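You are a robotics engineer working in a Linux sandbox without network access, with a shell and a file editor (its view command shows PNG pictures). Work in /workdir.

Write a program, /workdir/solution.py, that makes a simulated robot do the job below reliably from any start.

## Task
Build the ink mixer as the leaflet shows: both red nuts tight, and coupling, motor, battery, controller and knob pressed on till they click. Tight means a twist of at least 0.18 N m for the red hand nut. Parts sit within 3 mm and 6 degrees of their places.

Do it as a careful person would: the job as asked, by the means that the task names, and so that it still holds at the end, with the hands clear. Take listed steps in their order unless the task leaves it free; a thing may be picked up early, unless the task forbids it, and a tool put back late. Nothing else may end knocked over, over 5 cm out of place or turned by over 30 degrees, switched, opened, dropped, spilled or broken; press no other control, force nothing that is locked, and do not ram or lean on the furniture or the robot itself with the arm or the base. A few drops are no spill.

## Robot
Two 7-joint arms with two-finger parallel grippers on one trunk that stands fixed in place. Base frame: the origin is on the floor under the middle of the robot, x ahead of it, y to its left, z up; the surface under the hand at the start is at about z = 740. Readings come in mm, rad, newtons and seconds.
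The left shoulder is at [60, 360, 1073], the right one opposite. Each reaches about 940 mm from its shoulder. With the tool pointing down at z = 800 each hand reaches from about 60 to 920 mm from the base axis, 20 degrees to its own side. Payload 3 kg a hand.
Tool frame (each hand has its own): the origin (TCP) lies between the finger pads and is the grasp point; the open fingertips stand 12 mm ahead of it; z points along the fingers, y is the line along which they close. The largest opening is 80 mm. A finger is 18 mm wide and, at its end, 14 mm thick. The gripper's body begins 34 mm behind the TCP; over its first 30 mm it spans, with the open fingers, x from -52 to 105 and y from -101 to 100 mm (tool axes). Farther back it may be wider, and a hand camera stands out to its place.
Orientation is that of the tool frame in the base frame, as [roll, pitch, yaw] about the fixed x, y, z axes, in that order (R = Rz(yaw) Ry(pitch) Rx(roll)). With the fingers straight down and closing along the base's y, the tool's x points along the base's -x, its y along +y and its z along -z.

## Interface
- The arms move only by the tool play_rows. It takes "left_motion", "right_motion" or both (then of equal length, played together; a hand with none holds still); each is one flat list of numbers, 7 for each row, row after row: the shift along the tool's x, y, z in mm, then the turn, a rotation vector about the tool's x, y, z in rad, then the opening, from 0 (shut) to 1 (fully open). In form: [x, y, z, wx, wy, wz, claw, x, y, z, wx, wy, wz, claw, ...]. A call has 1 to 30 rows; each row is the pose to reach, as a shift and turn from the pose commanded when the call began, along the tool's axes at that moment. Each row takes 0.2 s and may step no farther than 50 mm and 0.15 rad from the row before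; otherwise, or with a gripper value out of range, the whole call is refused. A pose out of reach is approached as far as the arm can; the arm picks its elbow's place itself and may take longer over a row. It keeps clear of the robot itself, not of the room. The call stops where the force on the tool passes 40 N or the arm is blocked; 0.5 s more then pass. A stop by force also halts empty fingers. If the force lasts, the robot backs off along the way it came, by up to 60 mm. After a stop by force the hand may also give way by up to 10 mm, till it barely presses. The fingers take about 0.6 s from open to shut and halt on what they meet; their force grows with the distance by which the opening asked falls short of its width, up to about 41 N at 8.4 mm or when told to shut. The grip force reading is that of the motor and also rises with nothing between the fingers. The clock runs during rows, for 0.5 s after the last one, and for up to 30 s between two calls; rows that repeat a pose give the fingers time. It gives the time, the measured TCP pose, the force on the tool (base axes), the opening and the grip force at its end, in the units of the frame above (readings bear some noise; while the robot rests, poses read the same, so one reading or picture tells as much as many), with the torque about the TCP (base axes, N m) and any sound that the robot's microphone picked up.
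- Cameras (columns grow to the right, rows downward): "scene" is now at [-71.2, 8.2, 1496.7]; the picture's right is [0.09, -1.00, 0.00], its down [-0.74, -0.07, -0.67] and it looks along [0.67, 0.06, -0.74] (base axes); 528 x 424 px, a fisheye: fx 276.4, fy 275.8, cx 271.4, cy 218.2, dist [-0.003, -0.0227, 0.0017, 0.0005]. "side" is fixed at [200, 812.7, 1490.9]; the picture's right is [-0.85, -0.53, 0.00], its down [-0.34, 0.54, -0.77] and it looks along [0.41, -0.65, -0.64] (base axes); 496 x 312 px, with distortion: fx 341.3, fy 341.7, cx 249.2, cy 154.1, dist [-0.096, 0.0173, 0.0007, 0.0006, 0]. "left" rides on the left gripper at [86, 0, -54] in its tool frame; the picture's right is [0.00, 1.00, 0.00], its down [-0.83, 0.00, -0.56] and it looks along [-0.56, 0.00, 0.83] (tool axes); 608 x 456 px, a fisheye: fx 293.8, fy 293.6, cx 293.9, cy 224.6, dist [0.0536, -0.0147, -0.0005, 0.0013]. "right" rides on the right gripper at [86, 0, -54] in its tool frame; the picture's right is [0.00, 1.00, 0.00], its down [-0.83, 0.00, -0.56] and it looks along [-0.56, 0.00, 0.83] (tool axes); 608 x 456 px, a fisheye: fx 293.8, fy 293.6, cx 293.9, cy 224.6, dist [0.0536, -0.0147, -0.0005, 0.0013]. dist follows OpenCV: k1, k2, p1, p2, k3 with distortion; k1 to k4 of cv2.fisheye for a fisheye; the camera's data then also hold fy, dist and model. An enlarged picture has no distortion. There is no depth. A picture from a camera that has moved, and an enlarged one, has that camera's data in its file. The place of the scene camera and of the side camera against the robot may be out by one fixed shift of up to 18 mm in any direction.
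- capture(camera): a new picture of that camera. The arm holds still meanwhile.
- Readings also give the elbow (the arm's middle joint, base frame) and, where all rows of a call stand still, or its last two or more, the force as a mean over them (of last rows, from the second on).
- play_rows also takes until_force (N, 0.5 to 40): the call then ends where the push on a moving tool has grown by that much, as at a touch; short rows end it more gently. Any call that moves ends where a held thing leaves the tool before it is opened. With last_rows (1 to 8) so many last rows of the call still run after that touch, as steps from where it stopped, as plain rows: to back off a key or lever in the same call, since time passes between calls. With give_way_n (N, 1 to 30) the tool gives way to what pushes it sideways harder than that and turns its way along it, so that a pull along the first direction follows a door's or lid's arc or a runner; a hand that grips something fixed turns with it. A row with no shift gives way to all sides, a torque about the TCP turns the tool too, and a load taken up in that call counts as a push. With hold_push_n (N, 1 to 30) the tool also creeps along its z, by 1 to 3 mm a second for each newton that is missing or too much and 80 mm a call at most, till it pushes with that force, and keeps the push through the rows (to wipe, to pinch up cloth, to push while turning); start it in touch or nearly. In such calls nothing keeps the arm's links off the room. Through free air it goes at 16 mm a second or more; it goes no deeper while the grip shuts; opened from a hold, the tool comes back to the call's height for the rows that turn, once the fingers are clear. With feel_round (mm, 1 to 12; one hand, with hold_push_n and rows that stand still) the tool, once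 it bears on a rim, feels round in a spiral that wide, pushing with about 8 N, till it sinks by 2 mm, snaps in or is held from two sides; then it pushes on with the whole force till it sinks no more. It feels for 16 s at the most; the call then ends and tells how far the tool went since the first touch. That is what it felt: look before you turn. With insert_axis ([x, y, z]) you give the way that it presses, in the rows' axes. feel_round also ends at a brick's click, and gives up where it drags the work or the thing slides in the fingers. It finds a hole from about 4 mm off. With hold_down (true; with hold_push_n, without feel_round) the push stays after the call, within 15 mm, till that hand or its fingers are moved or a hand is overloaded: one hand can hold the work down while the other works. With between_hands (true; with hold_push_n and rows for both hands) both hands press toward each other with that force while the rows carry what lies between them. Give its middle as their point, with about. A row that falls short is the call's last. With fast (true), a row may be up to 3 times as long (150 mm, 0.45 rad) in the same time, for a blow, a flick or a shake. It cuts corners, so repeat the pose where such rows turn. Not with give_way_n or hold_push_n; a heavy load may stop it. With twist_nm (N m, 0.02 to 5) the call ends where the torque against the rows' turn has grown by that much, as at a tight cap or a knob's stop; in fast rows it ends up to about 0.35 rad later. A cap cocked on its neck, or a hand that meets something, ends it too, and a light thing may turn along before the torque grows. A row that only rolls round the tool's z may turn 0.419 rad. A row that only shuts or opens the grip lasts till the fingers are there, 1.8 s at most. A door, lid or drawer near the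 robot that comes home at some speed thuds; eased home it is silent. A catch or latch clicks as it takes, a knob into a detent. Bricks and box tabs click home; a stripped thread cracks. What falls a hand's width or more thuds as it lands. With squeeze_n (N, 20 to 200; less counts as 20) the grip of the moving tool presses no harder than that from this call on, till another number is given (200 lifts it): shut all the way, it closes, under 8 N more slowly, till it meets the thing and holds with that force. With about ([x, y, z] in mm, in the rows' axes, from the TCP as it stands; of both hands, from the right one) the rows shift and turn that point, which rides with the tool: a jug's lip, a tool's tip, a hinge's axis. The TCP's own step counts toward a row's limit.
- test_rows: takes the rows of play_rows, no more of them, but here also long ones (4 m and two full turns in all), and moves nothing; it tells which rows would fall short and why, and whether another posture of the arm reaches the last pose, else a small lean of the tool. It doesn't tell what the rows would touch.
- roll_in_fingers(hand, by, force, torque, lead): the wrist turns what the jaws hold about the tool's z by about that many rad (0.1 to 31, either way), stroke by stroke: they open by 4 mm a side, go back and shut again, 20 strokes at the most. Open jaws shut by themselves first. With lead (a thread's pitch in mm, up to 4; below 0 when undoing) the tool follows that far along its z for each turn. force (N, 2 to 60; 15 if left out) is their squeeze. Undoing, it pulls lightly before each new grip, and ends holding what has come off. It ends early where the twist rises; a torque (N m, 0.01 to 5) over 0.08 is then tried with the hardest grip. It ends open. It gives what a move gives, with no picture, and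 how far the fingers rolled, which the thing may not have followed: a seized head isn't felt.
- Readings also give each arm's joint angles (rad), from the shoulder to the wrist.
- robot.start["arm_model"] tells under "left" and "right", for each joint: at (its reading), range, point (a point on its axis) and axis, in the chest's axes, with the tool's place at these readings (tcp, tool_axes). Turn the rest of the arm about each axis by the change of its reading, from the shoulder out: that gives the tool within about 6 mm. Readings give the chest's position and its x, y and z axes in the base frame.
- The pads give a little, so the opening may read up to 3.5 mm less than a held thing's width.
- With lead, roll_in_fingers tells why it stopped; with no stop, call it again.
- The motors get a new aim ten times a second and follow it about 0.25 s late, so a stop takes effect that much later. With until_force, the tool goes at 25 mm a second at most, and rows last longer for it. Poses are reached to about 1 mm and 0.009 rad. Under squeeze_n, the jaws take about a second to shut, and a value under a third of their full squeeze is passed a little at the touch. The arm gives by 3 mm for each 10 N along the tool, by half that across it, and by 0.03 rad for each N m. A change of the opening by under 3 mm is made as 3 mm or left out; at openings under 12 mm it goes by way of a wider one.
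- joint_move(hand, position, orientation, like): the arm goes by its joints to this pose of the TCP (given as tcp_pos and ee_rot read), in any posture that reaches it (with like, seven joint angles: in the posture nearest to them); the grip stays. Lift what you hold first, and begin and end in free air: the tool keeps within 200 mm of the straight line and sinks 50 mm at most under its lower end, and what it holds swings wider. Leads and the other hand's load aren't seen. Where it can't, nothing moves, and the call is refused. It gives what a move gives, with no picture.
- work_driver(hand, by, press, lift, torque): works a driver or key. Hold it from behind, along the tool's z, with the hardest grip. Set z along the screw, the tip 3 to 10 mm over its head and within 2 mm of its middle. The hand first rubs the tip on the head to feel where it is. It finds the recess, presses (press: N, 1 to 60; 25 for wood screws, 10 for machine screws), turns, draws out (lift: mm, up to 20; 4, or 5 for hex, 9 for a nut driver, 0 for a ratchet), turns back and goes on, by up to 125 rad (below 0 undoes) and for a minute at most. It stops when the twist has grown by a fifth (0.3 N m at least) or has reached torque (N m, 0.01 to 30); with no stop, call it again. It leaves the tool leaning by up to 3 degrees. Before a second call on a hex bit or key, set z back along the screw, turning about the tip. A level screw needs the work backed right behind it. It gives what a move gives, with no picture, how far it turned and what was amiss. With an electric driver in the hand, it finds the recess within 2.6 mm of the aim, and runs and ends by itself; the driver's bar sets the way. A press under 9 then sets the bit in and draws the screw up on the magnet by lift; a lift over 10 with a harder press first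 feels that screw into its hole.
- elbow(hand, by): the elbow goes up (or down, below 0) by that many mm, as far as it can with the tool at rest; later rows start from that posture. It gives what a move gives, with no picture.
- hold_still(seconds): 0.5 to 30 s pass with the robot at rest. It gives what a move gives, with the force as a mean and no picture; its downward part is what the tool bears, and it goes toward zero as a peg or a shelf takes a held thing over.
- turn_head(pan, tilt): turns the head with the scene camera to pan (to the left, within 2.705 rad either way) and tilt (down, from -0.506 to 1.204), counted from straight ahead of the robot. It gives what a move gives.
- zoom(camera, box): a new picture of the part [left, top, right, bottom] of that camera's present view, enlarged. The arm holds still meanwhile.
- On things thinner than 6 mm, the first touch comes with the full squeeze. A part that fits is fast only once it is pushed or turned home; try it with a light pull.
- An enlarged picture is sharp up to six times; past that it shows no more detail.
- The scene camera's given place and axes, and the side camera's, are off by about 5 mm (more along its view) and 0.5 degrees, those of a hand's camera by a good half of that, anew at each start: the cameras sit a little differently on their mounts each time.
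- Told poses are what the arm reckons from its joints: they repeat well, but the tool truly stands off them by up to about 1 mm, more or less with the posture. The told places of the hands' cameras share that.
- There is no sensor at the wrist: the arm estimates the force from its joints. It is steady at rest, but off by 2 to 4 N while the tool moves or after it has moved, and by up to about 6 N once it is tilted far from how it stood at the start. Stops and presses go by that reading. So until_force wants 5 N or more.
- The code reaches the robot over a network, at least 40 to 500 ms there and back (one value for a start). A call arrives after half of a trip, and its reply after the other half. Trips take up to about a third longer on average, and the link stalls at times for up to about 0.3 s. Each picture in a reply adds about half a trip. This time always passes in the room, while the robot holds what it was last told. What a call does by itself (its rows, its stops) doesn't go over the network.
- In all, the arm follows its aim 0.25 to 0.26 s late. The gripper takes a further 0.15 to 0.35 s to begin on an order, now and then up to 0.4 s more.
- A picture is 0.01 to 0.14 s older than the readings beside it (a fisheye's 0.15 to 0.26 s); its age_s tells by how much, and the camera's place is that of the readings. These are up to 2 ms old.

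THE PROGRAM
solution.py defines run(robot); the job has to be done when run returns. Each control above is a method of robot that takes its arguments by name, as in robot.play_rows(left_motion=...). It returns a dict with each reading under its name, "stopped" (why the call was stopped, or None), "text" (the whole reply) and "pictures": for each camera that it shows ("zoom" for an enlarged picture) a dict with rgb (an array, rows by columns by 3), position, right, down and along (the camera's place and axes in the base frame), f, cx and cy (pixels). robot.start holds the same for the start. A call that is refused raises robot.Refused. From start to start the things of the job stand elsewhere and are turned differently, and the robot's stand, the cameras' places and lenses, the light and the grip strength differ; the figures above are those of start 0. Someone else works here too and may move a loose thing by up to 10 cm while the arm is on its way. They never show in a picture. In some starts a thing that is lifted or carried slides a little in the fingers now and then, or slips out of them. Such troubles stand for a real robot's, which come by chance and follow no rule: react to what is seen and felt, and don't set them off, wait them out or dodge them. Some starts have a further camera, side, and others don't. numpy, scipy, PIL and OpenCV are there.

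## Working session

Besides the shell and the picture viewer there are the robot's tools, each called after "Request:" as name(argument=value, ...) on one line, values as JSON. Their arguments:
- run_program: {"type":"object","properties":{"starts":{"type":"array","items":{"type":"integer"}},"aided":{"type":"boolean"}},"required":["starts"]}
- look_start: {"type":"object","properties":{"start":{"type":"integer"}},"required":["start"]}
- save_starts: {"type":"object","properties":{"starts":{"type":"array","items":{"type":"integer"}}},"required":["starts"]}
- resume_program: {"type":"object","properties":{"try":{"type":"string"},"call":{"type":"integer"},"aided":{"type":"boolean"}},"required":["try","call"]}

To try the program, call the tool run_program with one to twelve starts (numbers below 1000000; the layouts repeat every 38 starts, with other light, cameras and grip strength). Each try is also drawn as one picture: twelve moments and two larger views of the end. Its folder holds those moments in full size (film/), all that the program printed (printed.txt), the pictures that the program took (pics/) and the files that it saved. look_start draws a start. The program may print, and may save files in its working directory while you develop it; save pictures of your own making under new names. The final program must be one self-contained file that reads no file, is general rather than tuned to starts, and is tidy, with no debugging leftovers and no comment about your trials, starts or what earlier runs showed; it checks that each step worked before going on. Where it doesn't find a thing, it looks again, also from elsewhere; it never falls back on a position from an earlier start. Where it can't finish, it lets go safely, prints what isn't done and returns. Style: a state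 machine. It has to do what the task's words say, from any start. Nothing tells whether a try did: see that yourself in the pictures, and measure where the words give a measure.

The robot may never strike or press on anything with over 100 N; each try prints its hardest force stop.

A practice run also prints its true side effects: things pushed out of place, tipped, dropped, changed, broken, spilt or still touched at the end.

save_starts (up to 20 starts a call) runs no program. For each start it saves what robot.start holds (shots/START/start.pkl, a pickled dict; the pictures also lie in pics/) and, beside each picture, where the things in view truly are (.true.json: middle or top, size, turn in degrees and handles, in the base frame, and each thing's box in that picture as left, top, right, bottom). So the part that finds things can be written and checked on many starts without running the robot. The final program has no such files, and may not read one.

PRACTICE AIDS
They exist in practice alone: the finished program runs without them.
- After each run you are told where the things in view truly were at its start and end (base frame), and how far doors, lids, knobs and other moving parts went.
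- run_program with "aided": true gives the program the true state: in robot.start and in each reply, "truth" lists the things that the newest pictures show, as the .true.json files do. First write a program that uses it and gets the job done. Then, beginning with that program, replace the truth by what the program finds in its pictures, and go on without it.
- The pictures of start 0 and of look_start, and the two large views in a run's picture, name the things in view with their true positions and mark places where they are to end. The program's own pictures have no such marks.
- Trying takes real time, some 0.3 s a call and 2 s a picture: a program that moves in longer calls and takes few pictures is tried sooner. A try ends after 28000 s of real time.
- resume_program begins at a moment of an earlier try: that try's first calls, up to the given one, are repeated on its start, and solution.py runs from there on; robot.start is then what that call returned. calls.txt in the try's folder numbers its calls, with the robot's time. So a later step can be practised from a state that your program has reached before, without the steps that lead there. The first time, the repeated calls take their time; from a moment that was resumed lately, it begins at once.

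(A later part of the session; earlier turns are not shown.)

View /tmp/m.png

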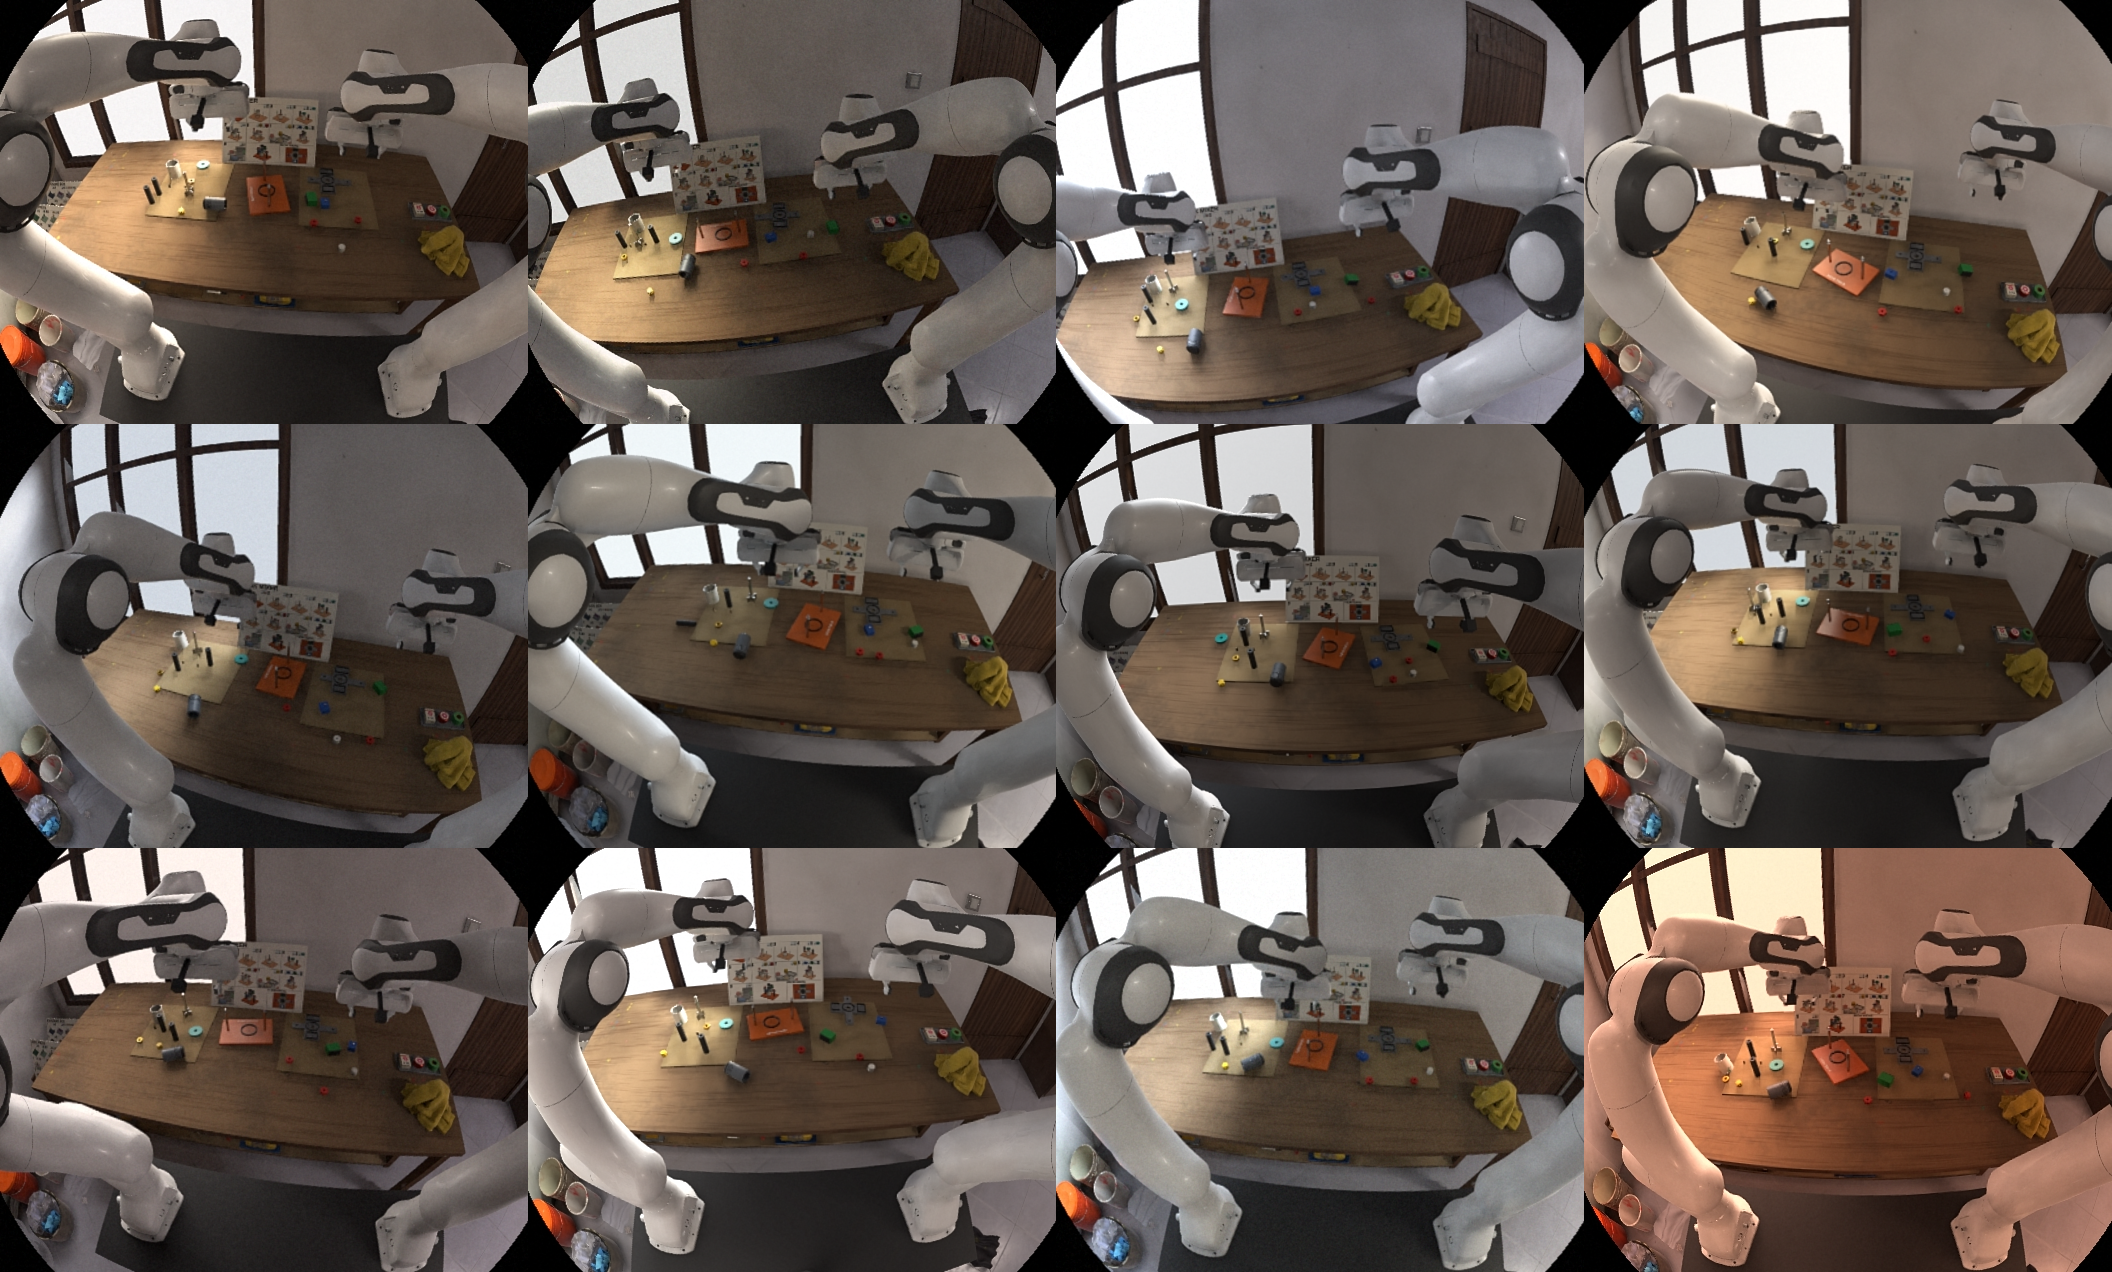

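```bash
cd /workdir; cat > solution.py <<'E'
import numpy as np
from PIL import Image
from scipy.spatial.transform import Rotation as Ro
def run(robot):
    s=robot.start
    print(s.keys())
    print(s.get('truth'))
    R=Ro.from_euler('xyz',[np.pi,0,np.pi]).as_matrix()
    R=Ro.from_euler('y',-0.6).as_matrix()@R
    r=robot.joint_move(hand='right',position=[500,-400,1100],orientation=[3.141,0,3.141])
    print(r['text'])
    r=robot.joint_move(hand='left',position=[780,100,1050],orientation=list(Ro.from_matrix(R).as_euler('xyz')))
    print(r['text'])
    r=robot.capture(camera='left')
    print(r['text'])
    r=robot.zoom(camera='left',box=[100,20,500,320])
    print(r['text'], {k:(v if k!='rgb' else v.shape) for k,v in r['pictures']['zoom'].items()})
    r=robot.zoom(camera='scene',box=[220,90,330,175])
    print(r['text'], {k:(v if k!='rgb' else v.shape) for k,v in r['pictures']['zoom'].items()})
E
```

```text
(no output)
```

Request:
run_program(starts=[0], aided=true)

```text
start 0: the program ran to its end; ended at 6 s after 5 calls; force stops 0; side effects: none; picture: runs/003_start0/film.png
truly, at the start (base frame, mm): mixer stand middle [709.0, 102.0, 801.0], turned -167.0 degrees; mixing beaker middle [799.0, 522.0, 783.0], turned 94.0 degrees; stirring paddle middle [684.0, 415.0, 806.0], turned -123.0 degrees; splash lid middle [867.0, 407.0, 756.0], turned 59.0 degrees; spacer tube middle [625.0, 567.0, 792.0], turned -34.0 degrees; spacer tube middle [676.0, 553.0, 792.0], turned -61.0 degrees; mixer bridge middle [805.0, -150.0, 756.0], turned -90.0 degrees; shaft bush middle [750.0, 426.0, 756.0], turned 81.0 degrees; red hand nut middle [564.0, -79.0, 757.0], turned 150.0 degrees; red hand nut middle [591.0, -243.0, 757.0], turned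 105.0 degrees; drive coupling middle [578.0, 416.0, 757.0], turned 74.0 degrees; mixer motor middle [614.0, 288.0, 772.0], turned 84.0 degrees; battery pack middle [680.0, -69.0, 763.0], turned -170.0 degrees; speed controller middle [665.0, -123.0, 763.0], turned -176.0 degrees; speed knob middle [468.0, -173.0, 749.0], turned 24.0 degrees; mixer parts board middle [730.0, -175.0, 744.0], turned -90.0 degrees
truly, at the end (base frame, mm): mixer stand middle [709.0, 102.0, 801.0], turned -167.0 degrees; mixing beaker middle [799.0, 522.0, 783.0], turned 94.0 degrees; stirring paddle middle [684.0, 415.0, 806.0], turned -123.0 degrees; splash lid middle [867.0, 407.0, 756.0], turned 59.0 degrees; spacer tube middle [625.0, 567.0, 792.0], turned -34.0 degrees; spacer tube middle [676.0, 553.0, 792.0], turned -61.0 degrees; mixer bridge middle [805.0, -150.0, 756.0], turned -90.0 degrees; shaft bush middle [750.0, 426.0, 756.0], turned 81.0 degrees; red hand nut middle [564.0, -79.0, 757.0], turned 150.0 degrees; red hand nut middle [591.0, -243.0, 757.0], turned 105.0 degrees; drive coupling middle [578.0, 416.0, 757.0], turned 74.0 degrees; mixer motor middle [614.0, 288.0, 772.0], turned 84.0 degrees; battery pack middle [680.0, -69.0, 763.0], turned -170.0 degrees; speed controller middle [665.0, -123.0, 763.0], turned -176.0 degrees; speed knob middle [468.0, -173.0, 749.0], turned 24.0 degrees; leaflet middle [1005.0, 120.0, 873.0], turned -90.0 degrees
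, 'centre': [665.0, -123.0, 763.0], 'size': [40.0, 30.0, 31.0], 'yaw': -176.0, 'tilt': 0, 'foot_top_z': [748.0, 779.0]}, {'name': 'speed knob', 'centre': [468.0, -173.0, 749.0], 'size': [24.0, 24.0, 18.0], 'yaw': 24.0, 'tilt': 0, 'foot_top_z': [740.0, 758.0]}, {'name': 'mixer parts board', 'centre': [730.0, -175.0, 744.0], 'size': [300.0, 340.0, 8.0], 'yaw': -90.0, 'tilt': 0, 'foot_top_z': [740.0, 748.0]}]
time: 2.2
left_tcp_pos: [532.4, 223.4, 1146.0]
left_ee_rot: [3.141, 0.0, -3.14]
left_ft_force: [0.5, 0.1, -0.7]
left_moment: [0.13, 0.09, -0.06]
left_gripper_width: 80.1
left_gripper_force: 0.1
left_joint angles: [0.133, -0.216, 0.138, 2.114, 0.031, 1.241, 0.257]
left_elbow: [69.8, 346.9, 1399.1]
right_tcp_pos: [500.5, -399.7, 1100.2]
right_ee_rot: [3.14, -0.003, 3.138]
right_ft_force: [-0.9, 0.0, 1.4]
right_moment: [0.19, -0.14, -0.01]
right_gripper_width: 80.1
right_gripper_force: 0.1
right_joint angles: [0.208, -0.353, -0.274, 2.353, -0.101, 1.134, -0.003]
right_elbow: [31.0, -389.0, 1397.0]
chest position: [0.1, -0.1, 1073.0]
chest axes: [[1.0, 0.0, 0.0], [0.0, 1.0, 0.0], [0.0, 0.0, 1.0]]
head pan, tilt: [0.089, 0.84]
time: 4.3
left_tcp_pos: [780.1, 99.9, 1049.8]
left_ee_rot: [3.138, 0.598, 3.14]
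left_ft_force: [0.1, 0.3, 1.6]
left_moment: [0.21, 0.31, -0.54]
left_gripper_width: 80.1
left_gripper_force: 0.0
left_joint angles: [0.365, 0.466, -0.01, 1.667, -0.436, 0.48, 0.693]
left_elbow: [262.1, 284.0, 1317.9]
right_tcp_pos: [500.7, -399.6, 1100.2]
right_ee_rot: [3.14, -0.003, 3.138]
right_ft_force: [-1.0, 0.0, 1.4]
right_moment: [0.21, -0.16, -0.05]
right_gripper_width: 80.1
right_gripper_force: 0.1
right_joint angles: [0.208, -0.351, -0.272, 2.353, -0.101, 1.134, -0.003]
right_elbow: [31.0, -389.0, 1397.0]
chest position: [0.1, -0.1, 1073.0]
chest axes: [[1.0, -0.0002, 0.0], [0.0002, 1.0, 0.0], [0.0, 0.0, 1.0]]
head pan, tilt: [0.089, 0.84]
taken
1.08 times; it has an f, cx and cy of its own {'position': array([ 676.9,   99.1, 1045.2]), 'right': array([-8.e-04,  1.e+00,  8.e-04]), 'down': array([ 3.662e-01, -6.000e-04,  9.306e-01]), 'along': array([ 0.9306,  0.001 , -0.3662]), 'f': 317.5, 'cx': 290.6, 'cy': 398.8, 'age_s': 0.226, 'rgb': (608, 608, 3)}
4.37 times; it has an f, cx and cy of its own {'position': array([ -71.2,    8.3, 1496.7]), 'right': array([ 0.0889, -0.996 ,  0.    ]), 'down': array([-0.7409, -0.0662, -0.6683]), 'along': array([ 0.6657,  0.0594, -0.7439]), 'f': 1208.2, 'cx': 246.2, 'cy': 668.0, 'age_s': 0.203, 'rgb': (528, 528, 3)}
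```

```bash
cd /workdir; ls -R runs; cat runs/003_start0/calls.txt; cat runs/003_start0/pics/*.json | head -c 3000
```

```text
runs:
003_start0

runs/003_start0:
calls.txt
film
film.png
pics
printed.txt
solution.py

runs/003_start0/film:
00_0s.png
01_0s.png
02_0s.png
03_5s.png
04_5s.png
05_5s.png
06_5s.png
07_5s.png
08_5s.png
09_6s.png
10_6s.png
11_6s.png

runs/003_start0/pics:
000_left.json
000_left.png
000_right.json
000_right.png
000_scene.json
000_scene.png
000_side.json
000_side.png
003_left.json
003_left.png
004_zoom.json
004_zoom.png
005_zoom.json
005_zoom.png
1 2.2 s joint_move
2 4.3 s joint_move
3 4.6 s capture
4 5.0 s zoom
5 5.4 s zoom
{"position": [444.8, 223.0, 1200.3], "right": [-0.0007, 1.0, 0.0006], "down": [0.8273, 0.0003, 0.5619], "along": [0.5619, 0.0009, -0.8273], "f": 293.8, "cx": 293.9, "cy": 224.6, "fy": 293.6, "dist": [0.0536, -0.0147, -0.0005, 0.0013], "model": "fisheye", "age_s": 0.228}{"position": [450.3, -170.5, 1142.6], "right": [0.001, 1.0, 0.001], "down": [0.8277, -0.0015, 0.5612], "along": [0.5612, 0.0003, -0.8277], "f": 293.8, "cx": 293.9, "cy": 224.6, "fy": 293.6, "dist": [0.0536, -0.0147, -0.0005, 0.0013], "model": "fisheye", "age_s": 0.201}{"position": [-71.2, 8.2, 1496.7], "right": [0.0893, -0.996, 0.0], "down": [-0.7409, -0.0665, -0.6683], "along": [0.6656, 0.0597, -0.7439], "f": 276.4, "cx": 271.4, "cy": 218.2, "fy": 275.8, "dist": [-0.003, -0.0227, 0.0017, 0.0005], "model": "fisheye", "age_s": 0.204}{"position": [200.0, 812.7, 1490.9], "right": [-0.8452, -0.5345, 0.0], "down": [-0.3419, 0.5406, -0.7687], "along": [0.4108, -0.6497, -0.6397], "f": 341.3, "cx": 249.2, "cy": 154.1, "fy": 341.7, "dist": [-0.096, 0.0173, 0.0007, 0.0006, 0], "model": "radial", "age_s": 0.024}{"position": [676.9, 98.9, 1045.1], "right": [-0.0007, 1.0, 0.001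], "down": [0.3663, -0.0007, 0.9305], "along": [0.9305, 0.0011, -0.3663], "f": 293.8, "cx": 293.9, "cy": 224.6, "fy": 293.6, "dist": [0.0536, -0.0147, -0.0005, 0.0013], "model": "fisheye", "age_s": 0.216}{"position": [676.9, 99.1, 1045.2], "right": [-0.0008, 1.0, 0.0008], "down": [0.3662, -0.0006, 0.9306], "along": [0.9306, 0.001, -0.3662], "f": 317.5, "cx": 290.6, "cy": 398.8, "age_s": 0.226}{"position": [-71.2, 8.3, 1496.7], "right": [0.0889, -0.996, 0.0], "down": [-0.7409, -0.0662, -0.6683], "along": [0.6657, 0.0594, -0.7439], "f": 1208.2, "cx": 246.2, "cy": 668.0, "age_s": 0.203}
```

View /workdir/runs/003_start0/film.png

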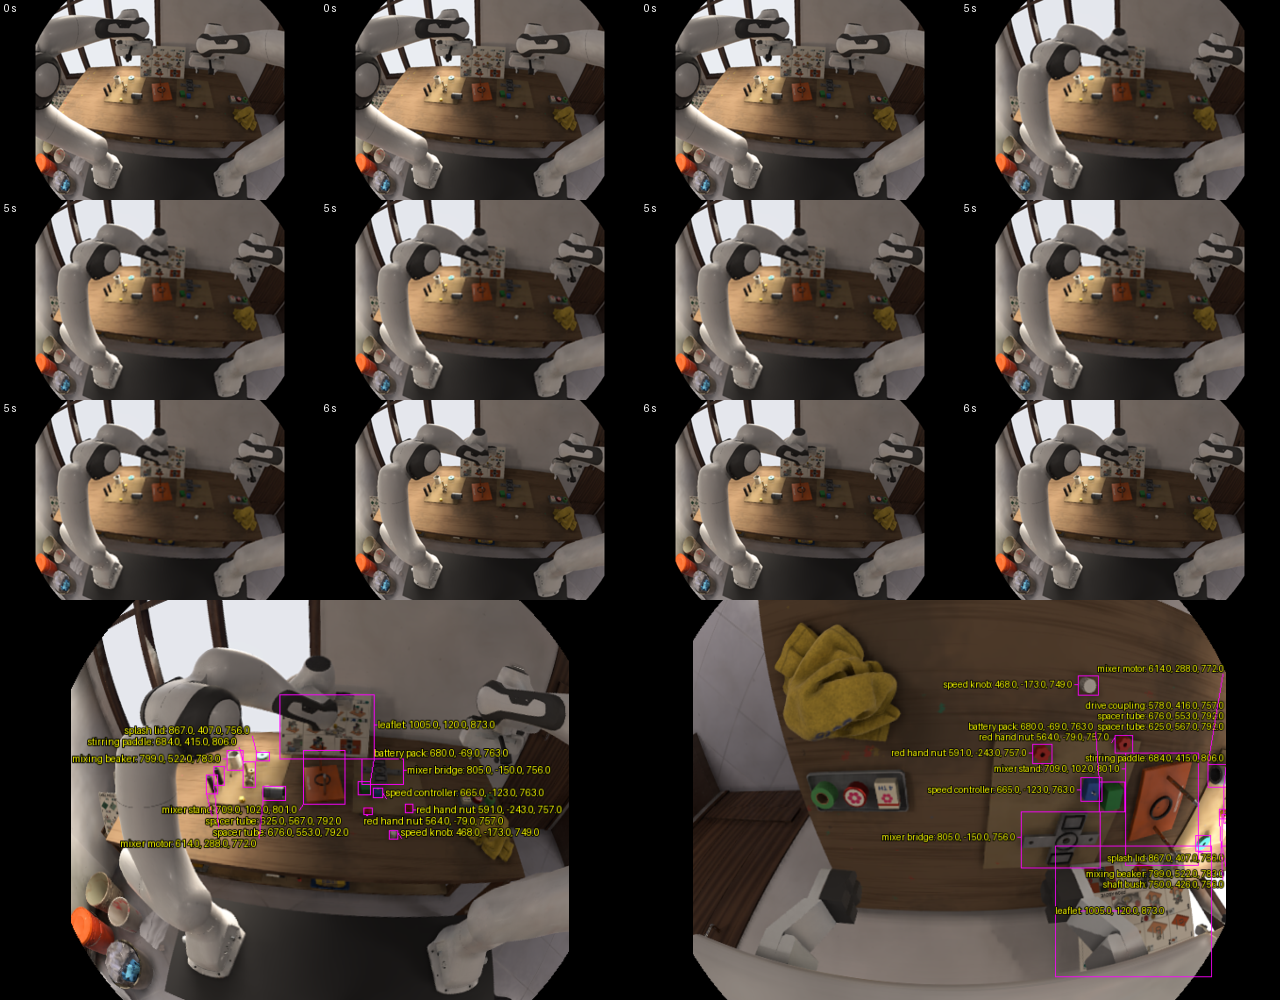

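View /workdir/runs/003_start0/pics/003_left.png

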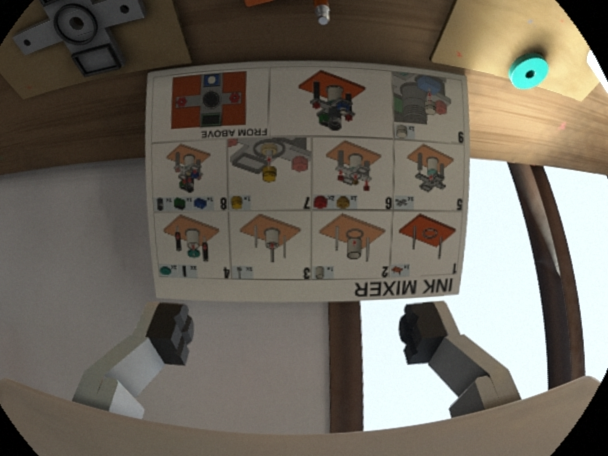

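```bash
cd /workdir; cat > solution.py <<'E'
import numpy as np
from PIL import Image
from scipy.spatial.transform import Rotation as Ro
def run(robot):
    s=robot.start
    R=Ro.from_euler('xyz',[np.pi,0,np.pi]).as_matrix()
    R=Ro.from_euler('y',-0.6).as_matrix()@R
    r=robot.joint_move(hand='right',position=[500,-400,1100],orientation=[3.141,0,3.141])
    r=robot.joint_move(hand='left',position=[780,100,1050],orientation=list(Ro.from_matrix(R).as_euler('xyz')))
    boxes=[[385,200,475,290],[305,200,395,290],[225,200,315,290],[148,200,238,290],[385,132,475,222],[305,132,395,222],[225,132,315,222],[145,132,235,222],[380,62,470,152],[275,55,385,155],[150,50,270,160]]
    for i,b in enumerate(boxes):
        r=robot.zoom(camera='left',box=b)
        im=r['pictures']['zoom']['rgb'][::-1,::-1].astype(float)
        im=np.clip(im*255/np.percentile(im,99,axis=(0,1)),0,255).astype('uint8')
        Image.fromarray(im).save(f'leaf{i}.png')
E
```

```text
(no output)
```

Request:
run_program(starts=[0])

```text
start 0: the program ran to its end; ended at 11 s after 13 calls; force stops 0; side effects: none; picture: runs/004_start0/film.png
truly, at the start (base frame, mm): mixer stand middle [709.0, 102.0, 801.0], turned -167.0 degrees; mixing beaker middle [799.0, 522.0, 783.0], turned 94.0 degrees; stirring paddle middle [684.0, 415.0, 806.0], turned -123.0 degrees; splash lid middle [867.0, 407.0, 756.0], turned 59.0 degrees; spacer tube middle [625.0, 567.0, 792.0], turned -34.0 degrees; spacer tube middle [676.0, 553.0, 792.0], turned -61.0 degrees; mixer bridge middle [805.0, -150.0, 756.0], turned -90.0 degrees; shaft bush middle [750.0, 426.0, 756.0], turned 81.0 degrees; red hand nut middle [564.0, -79.0, 757.0], turned 150.0 degrees; red hand nut middle [591.0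, -243.0, 757.0], turned 105.0 degrees; drive coupling middle [578.0, 416.0, 757.0], turned 74.0 degrees; mixer motor middle [614.0, 288.0, 772.0], turned 84.0 degrees; battery pack middle [680.0, -69.0, 763.0], turned -170.0 degrees; speed controller middle [665.0, -123.0, 763.0], turned -176.0 degrees; speed knob middle [468.0, -173.0, 749.0], turned 24.0 degrees; mixer parts board middle [730.0, -175.0, 744.0], turned -90.0 degrees
truly, at the end (base frame, mm): mixer stand middle [709.0, 102.0, 801.0], turned -167.0 degrees; mixing beaker middle [799.0, 522.0, 783.0], turned 94.0 degrees; stirring paddle middle [684.0, 415.0, 806.0], turned -123.0 degrees; splash lid middle [867.0, 407.0, 756.0], turned 59.0 degrees; spacer tube middle [625.0, 567.0, 792.0], turned -34.0 degrees; spacer tube middle [676.0, 553.0, 792.0], turned -61.0 degrees; mixer bridge middle [805.0, -150.0, 756.0], turned -90.0 degrees; shaft bush middle [750.0, 426.0, 756.0], turned 81.0 degrees; red hand nut middle [564.0, -79.0, 757.0], turned 150.0 degrees; red hand nut middle [591.0, -243.0, 757.0], turned 105.0 degrees; drive coupling middle [578.0, 416.0, 757.0], turned 74.0 degrees; mixer motor middle [614.0, 288.0, 772.0], turned 84.0 degrees; battery pack middle [680.0, -69.0, 763.0], turned -170.0 degrees; speed controller middle [665.0, -123.0, 763.0], turned -176.0 degrees; speed knob middle [468.0, -173.0, 749.0], turned 24.0 degrees; leaflet middle [1005.0, 120.0, 873.0], turned -90.0 degrees
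```

```bash
cd /workdir; ls runs/004_start0; python3 - <<'E'
from PIL import Image
d='runs/004_start0/'
for n,idx in (('a',range(0,6)),('b',range(6,11))):
    W=Image.new('RGB',(608*3,608*2))
    for k,i in enumerate(idx): W.paste(Image.open(d+f'leaf{i}.png'),((k%3)*608,(k//3)*608))
    W.save(f'/tmp/leaf{n}.png')
E
```

```text
calls.txt
film
film.png
leaf0.png
leaf1.png
leaf10.png
leaf2.png
leaf3.png
leaf4.png
leaf5.png
leaf6.png
leaf7.png
leaf8.png
leaf9.png
pics
printed.txt
solution.py
```

View /tmp/leafa.png

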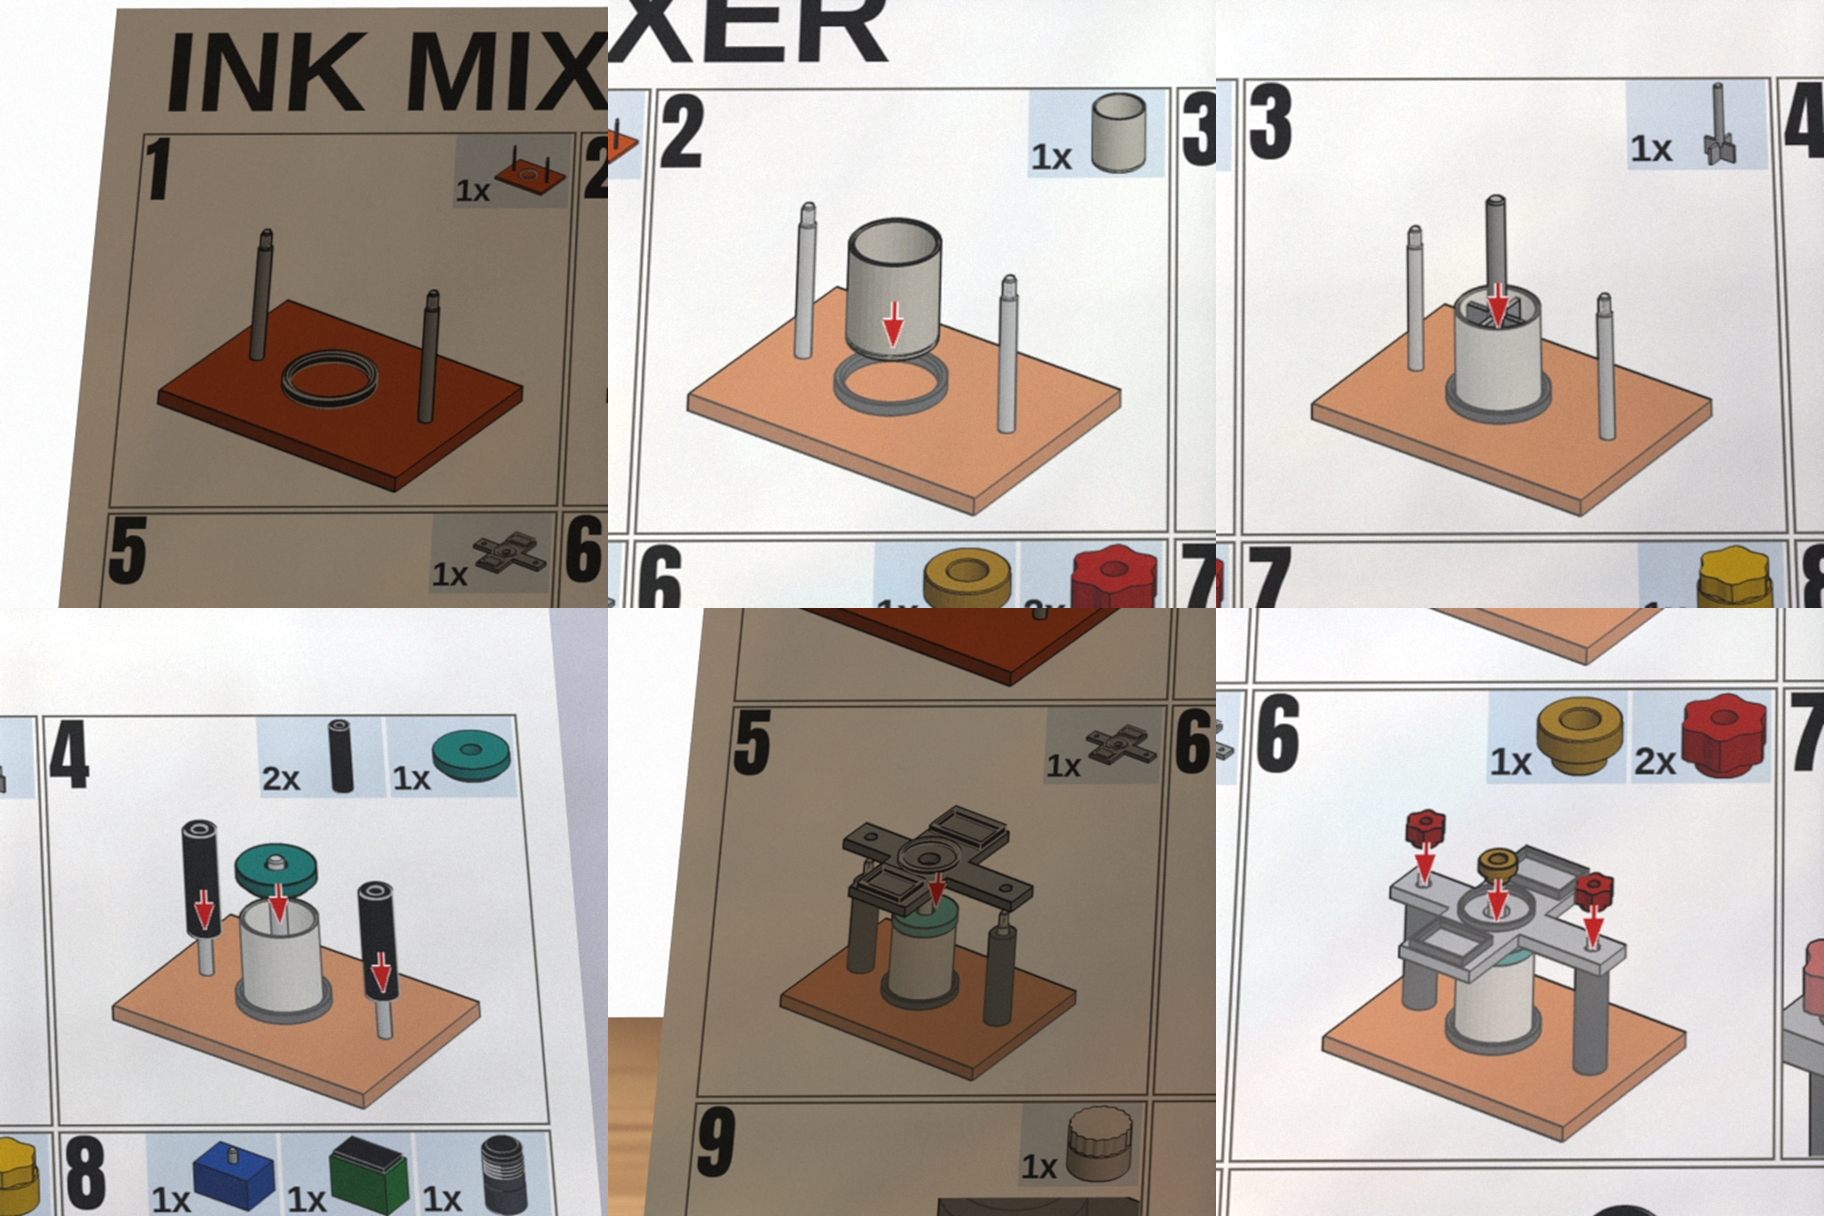

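View /tmp/leafb.png

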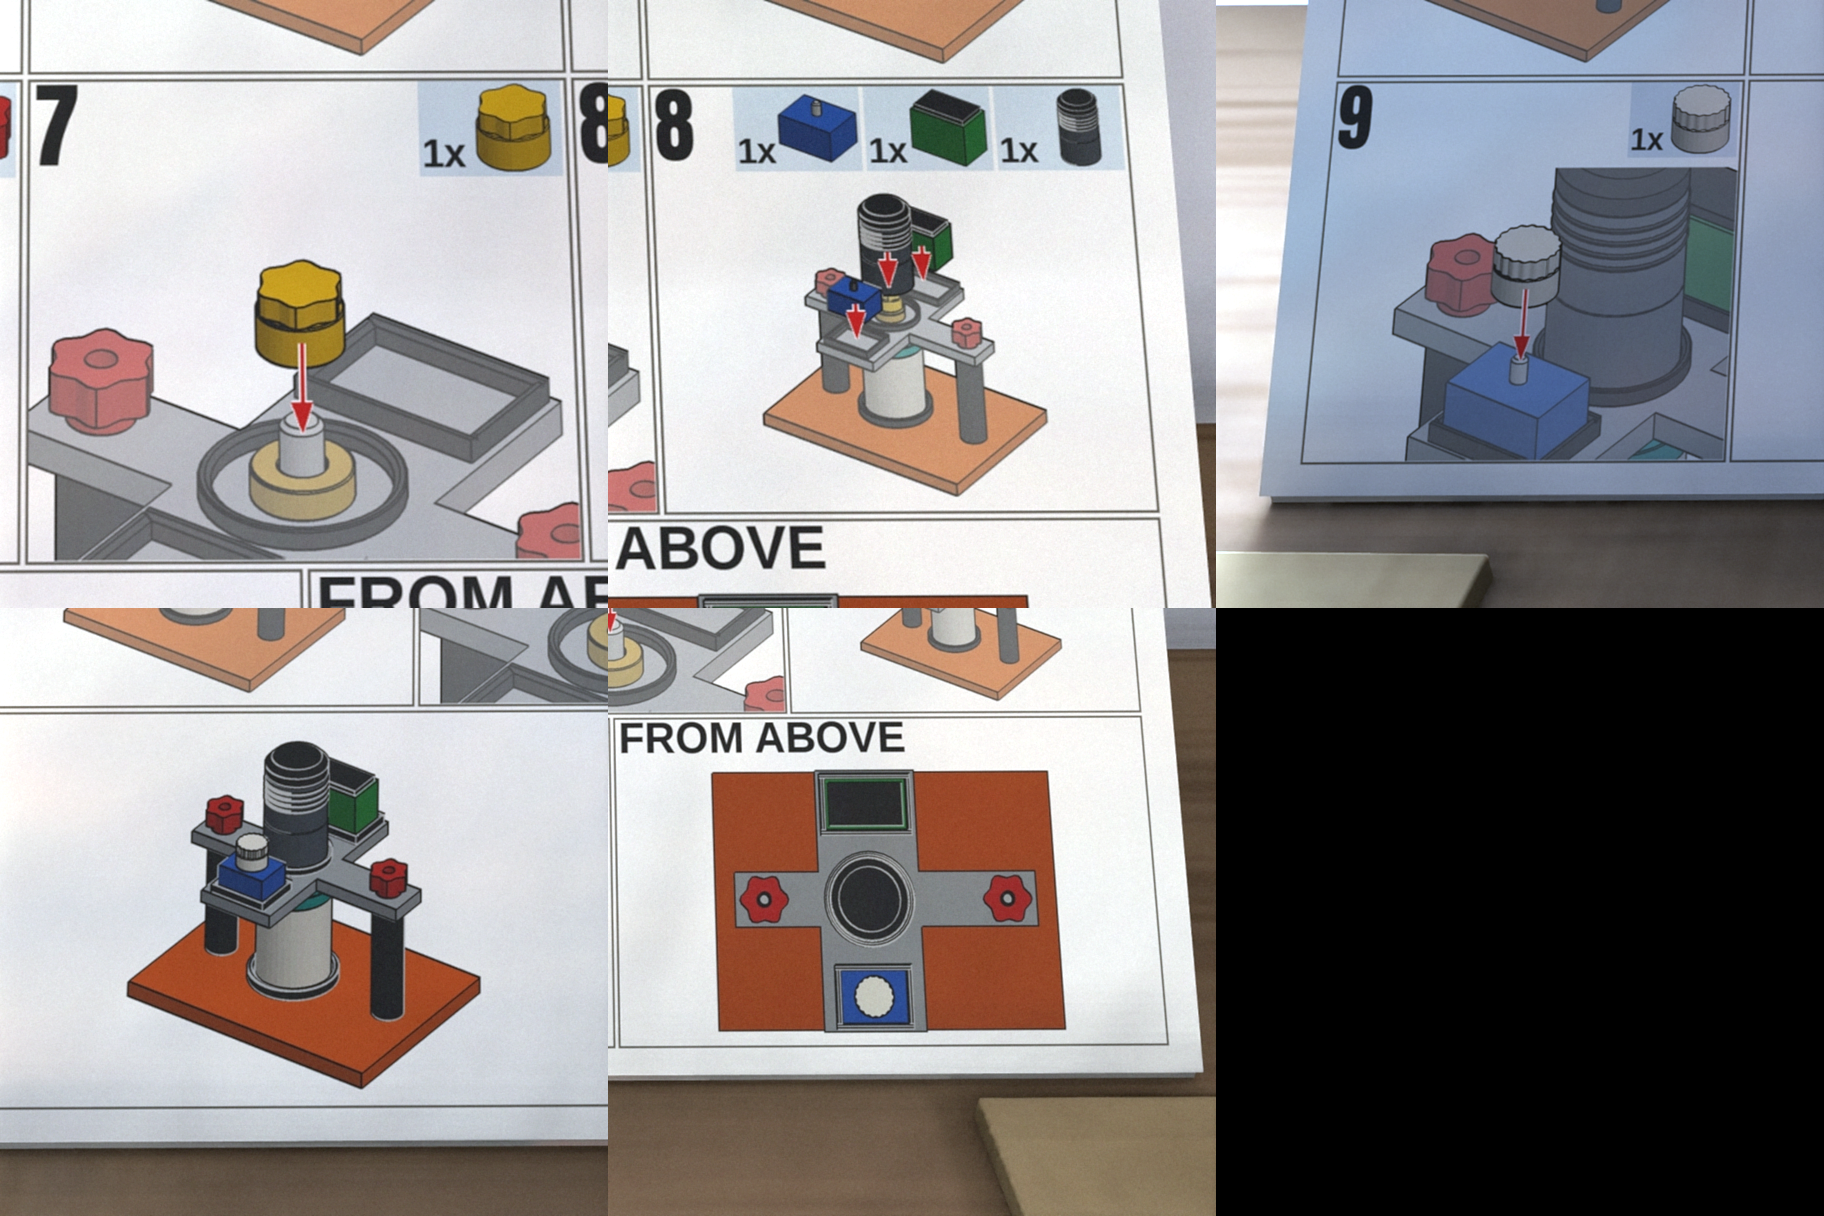

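```bash
cd /workdir; pip list 2>/dev/null | head -40; which gcc g++ cc; mkdir -p dev
cat > dev/xlib.py <<'E'
import numpy as np, pickle, cv2
from PIL import Image
from scipy.spatial.transform import Rotation as Ro
def eul(R): return [float(a) for a in Ro.from_matrix(R).as_euler('xyz')]
def Rz(a): return Ro.from_euler('z',a).as_matrix()
def Ry(a): return Ro.from_euler('y',a).as_matrix()
def Rx(a): return Ro.from_euler('x',a).as_matrix()
DOWN=np.diag([-1.,1,-1])
CAMP=np.array([86.,0,-54]); CAMA=np.array([-.56,0,.83])
def fish(pic,P):
    d=np.asarray(P,float)-pic['position']
    x,y,z=d@pic['right'],d@pic['down'],d@pic['along']
    r=np.hypot(x,y)+1e-9; th=np.arctan2(r,z); k=pic['dist']
    t=th*(1+k[0]*th**2+k[1]*th**4+k[2]*th**6+k[3]*th**8)
    return np.array([pic['cx']+pic['f']*t*x/r, pic['cy']+pic['fy']*t*y/r])
def campic(robot,hand,r):
    p=dict(robot.start['pictures'][hand]); R=Ro.from_euler('xyz',r[hand+'_ee_rot']).as_matrix()
    p['position']=np.array(r[hand+'_tcp_pos'])+R@CAMP
    p['right']=R[:,1]; p['along']=R@CAMA/np.linalg.norm(CAMA); p['down']=np.cross(p['along'],p['right'])
    return p
def zoomat(robot,hand,r,P,half):
    p=campic(robot,hand,r); u=fish(p,P); h=half*p['f']/np.linalg.norm(np.asarray(P)-p['position'])
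    z=robot.zoom(camera=hand,box=[float(u[0]-h),float(u[1]-h),float(u[0]+h),float(u[1]+h)])
    return z['pictures']['zoom']
def aim(robot,hand,P,dist,yaw,elev):
    """camera axis through P; elev = angle of view from the vertical, looking along yaw"""
    R=Rz(yaw)@Ry(-(elev-0.5934))@DOWN
    a=R@CAMA
    return robot.joint_move(hand=hand,position=[float(v) for v in np.asarray(P)-a*dist-R@CAMP],orientation=eul(R))
E
cat > dev/x1.py <<'E'
def run(robot):
    out=[]
    # right hand seen by the left camera
    for yaw in (0,np.pi/2,-np.pi/2):
        r=robot.joint_move(hand='right',position=[560,-120,1000],orientation=eul(Rz(yaw)@DOWN))
        if yaw==0: r=aim(robot,'left',[560,-120,1040],400,-np.pi/2,1.5); print(r['text'])
        out.append((zoomat(robot,'left',r,[560,-120,1070],150),r))
    r=robot.play_rows(right_motion=[0,0,0,0,0,0,0.3]*3)
    print(r['text'],r.keys(),r['pictures'].keys())
    out.append((zoomat(robot,'left',r,[560,-120,1030],60),r))
    r=robot.joint_move(hand='right',position=[560,-120,1000],orientation=eul(DOWN))
    out.append((zoomat(robot,'left',r,[560,-120,1030],60),r))
    r=robot.joint_move(hand='right',position=[560,-120,1000],orientation=eul(Rz(np.pi/2)@DOWN))
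    out.append((zoomat(robot,'left',r,[560,-120,1030],110),r))
    pickle.dump(out,open('out.pkl','wb'))
E
cat dev/xlib.py dev/x1.py > solution.py
```

```text
which: no gcc in (/usr/local/sbin:/usr/local/bin:/usr/sbin:/usr/bin:/sbin:/bin)
which: no g++ in (/usr/local/sbin:/usr/local/bin:/usr/sbin:/usr/bin:/sbin:/bin)
which: no cc in (/usr/local/sbin:/usr/local/bin:/usr/sbin:/usr/bin:/sbin:/bin)
```

Request:
run_program(starts=[0], aided=true)

```text
start 0: the program ran to its end; ended at 24 s after 13 calls; force stops 0; side effects: none; picture: runs/005_start0/film.png
truly, at the start (base frame, mm): mixer stand middle [709.0, 102.0, 801.0], turned -167.0 degrees; mixing beaker middle [799.0, 522.0, 783.0], turned 94.0 degrees; stirring paddle middle [684.0, 415.0, 806.0], turned -123.0 degrees; splash lid middle [867.0, 407.0, 756.0], turned 59.0 degrees; spacer tube middle [625.0, 567.0, 792.0], turned -34.0 degrees; spacer tube middle [676.0, 553.0, 792.0], turned -61.0 degrees; mixer bridge middle [805.0, -150.0, 756.0], turned -90.0 degrees; shaft bush middle [750.0, 426.0, 756.0], turned 81.0 degrees; red hand nut middle [564.0, -79.0, 757.0], turned 150.0 degrees; red hand nut middle [591.0, -243.0, 757.0], turned 105.0 degrees; drive coupling middle [578.0, 416.0, 757.0], turned 74.0 degrees; mixer motor middle [614.0, 288.0, 772.0], turned 84.0 degrees; battery pack middle [680.0, -69.0, 763.0], turned -170.0 degrees; speed controller middle [665.0, -123.0, 763.0], turned -176.0 degrees; speed knob middle [468.0, -173.0, 749.0], turned 24.0 degrees; mixer parts board middle [730.0, -175.0, 744.0], turned -90.0 degrees
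truly, at the end (base frame, mm): mixer stand middle [709.0, 102.0, 801.0], turned -167.0 degrees; mixing beaker middle [799.0, 522.0, 783.0], turned 94.0 degrees; stirring paddle middle [684.0, 415.0, 806.0], turned -123.0 degrees; splash lid middle [867.0, 407.0, 756.0], turned 59.0 degrees; spacer tube middle [625.0, 567.0, 792.0], turned -34.0 degrees; spacer tube middle [676.0, 553.0, 792.0], turned -61.0 degrees; mixer bridge middle [805.0, -150.0, 756.0], turned -90.0 degrees; shaft bush middle [750.0, 426.0, 756.0], turned 81.0 degrees; red hand nut middle [564.0, -79.0, 757.0], turned 150.0 degrees; red hand nut middle [591.0, -243.0, 757.0], turned 105.0 degrees; drive coupling middle [578.0, 416.0, 757.0], turned 74.0 degrees; mixer motor middle [614.0, 288.0, 772.0], turned 84.0 degrees; battery pack middle [680.0, -69.0, 763.0], turned -170.0 degrees; speed controller middle [665.0, -123.0, 763.0], turned -176.0 degrees; speed knob middle [468.0, -173.0, 749.0], turned 24.0 degrees; mixer parts board middle [730.0, -175.0, 744.0], turned -90.0 degrees
time: 5.0
left_tcp_pos: [560.0, 183.7, 1102.7]
left_ee_rot: [3.135, 0.908, 1.565]
left_ft_force: [0.0, 0.6, 1.4]
left_moment: [0.31, 0.41, 0.23]
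left_gripper_width: 80.1
left_gripper_force: 0.0
left_joint angles: [1.766, -1.33, -1.37, 2.281, -0.602, 0.88, -0.892]
left_elbow: [198.0, 641.0, 1164.0]
right_tcp_pos: [559.8, -120.4, 999.6]
right_ee_rot: [-3.141, 0.0, 3.14]
right_ft_force: [0.1, 0.0, 0.3]
right_moment: [0.2, -0.06, -0.01]
right_gripper_width: 80.1
right_gripper_force: 0.1
right_joint angles: [0.311, 0.101, 0.138, 2.138, -0.017, 0.906, 0.461]
right_elbow: [164.1, -315.1, 1378.9]
chest position: [0.1, -0.1, 1073.0]
chest axes: [[1.0, -0.0001, 0.0], [0.0001, 1.0, 0.0], [0.0, 0.0, 1.0]]
head pan, tilt: [0.089, 0.84]
time: 16.2
left_tcp_pos: [560.0, 183.7, 1102.7]
left_ee_rot: [3.135, 0.906, 1.566]
left_ft_force: [-0.5, -0.2, 0.0]
left_mean force: [-0.54, -0.18, 0.01]
left_moment: [0.14, 0.4, 0.29]
left_gripper_width: 80.1
left_gripper_force: 0.0
left_joint angles: [1.766, -1.33, -1.37, 2.281, -0.602, 0.878, -0.89]
left_elbow: [198.1, 640.9, 1165.0]
right_tcp_pos: [559.5, -119.7, 1000.2]
right_ee_rot: [3.14, 0.002, 1.569]
right_ft_force: [0.4, -1.0, -0.3]
right_mean force: [0.53, -1.08, -0.34]
right_moment: [0.3, 0.06, 0.14]
right_gripper_width: 24.2
right_gripper_force: 0.1
right_joint angles: [-1.499, -0.29, 1.901, 2.128, 0.337, 0.946, 1.784]
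right_elbow: [130.1, -239.0, 1368.1]
right joints allow a turn about the tool's z of: [0.698, -5.585]
chest position: [0.1, -0.1, 1073.0]
chest axes: [[1.0, 0.0, 0.0], [0.0, 1.0, 0.0], [0.0, 0.0, 1.0]]
head pan, tilt: [0.089, 0.84] dict_keys(['stopped', 'text', 'time', 'left_tcp_pos', 'left_ee_rot', 'left_ft_force', 'left_mean force', 'left_moment', 'left_gripper_width', 'left_gripper_force', 'left_joint angles', 'left_elbow', 'right_tcp_pos', 'right_ee_rot', 'right_ft_force', 'right_mean force', 'right_moment', 'right_gripper_width', 'right_gripper_force', 'right_joint angles', 'right_elbow', "right joints allow a turn about the tool's z of", 'chest position', 'chest axes', 'head pan, tilt', 'truth', 'pictures']) dict_keys([])
```

```bash
cd /workdir; cat > dev/tools.py <<'E'
import numpy as np, pickle, cv2, glob, json, sys
from PIL import Image, ImageDraw
def norm(im,p=98,g=0.8):
    im=im.astype(float); return (np.clip(im/np.percentile(im,p),0,1)**g*255).astype('uint8')
def sheet(ims,cols,path='/tmp/m.png',size=None,labels=None):
    if size: ims=[cv2.resize(i,(size,int(size*i.shape[0]/i.shape[1])),interpolation=cv2.INTER_AREA) for i in ims]
    h=max(i.shape[0] for i in ims); w=max(i.shape[1] for i in ims)
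    W=Image.new('RGB',(w*cols,h*((len(ims)+cols-1)//cols))); d=ImageDraw.Draw(W)
    for k,i in enumerate(ims):
        W.paste(Image.fromarray(np.ascontiguousarray(i)),((k%cols)*w,(k//cols)*h))
        if labels: d.text(((k%cols)*w+3,(k//cols)*h+2),str(labels[k]),fill=(255,255,0),font_size=14)
    W.save(path)
def last(pat='*'): return sorted(glob.glob('/workdir/runs/'+pat))[-1]
E
python3 - <<'E'
import sys; sys.path.insert(0,'dev')
from tools import *
o=pickle.load(open(last()+'/out.pkl','rb'))
sheet([norm(p['rgb'][::-1,::-1]) for p,r in o],3)
E
```

```text
(no output)
```

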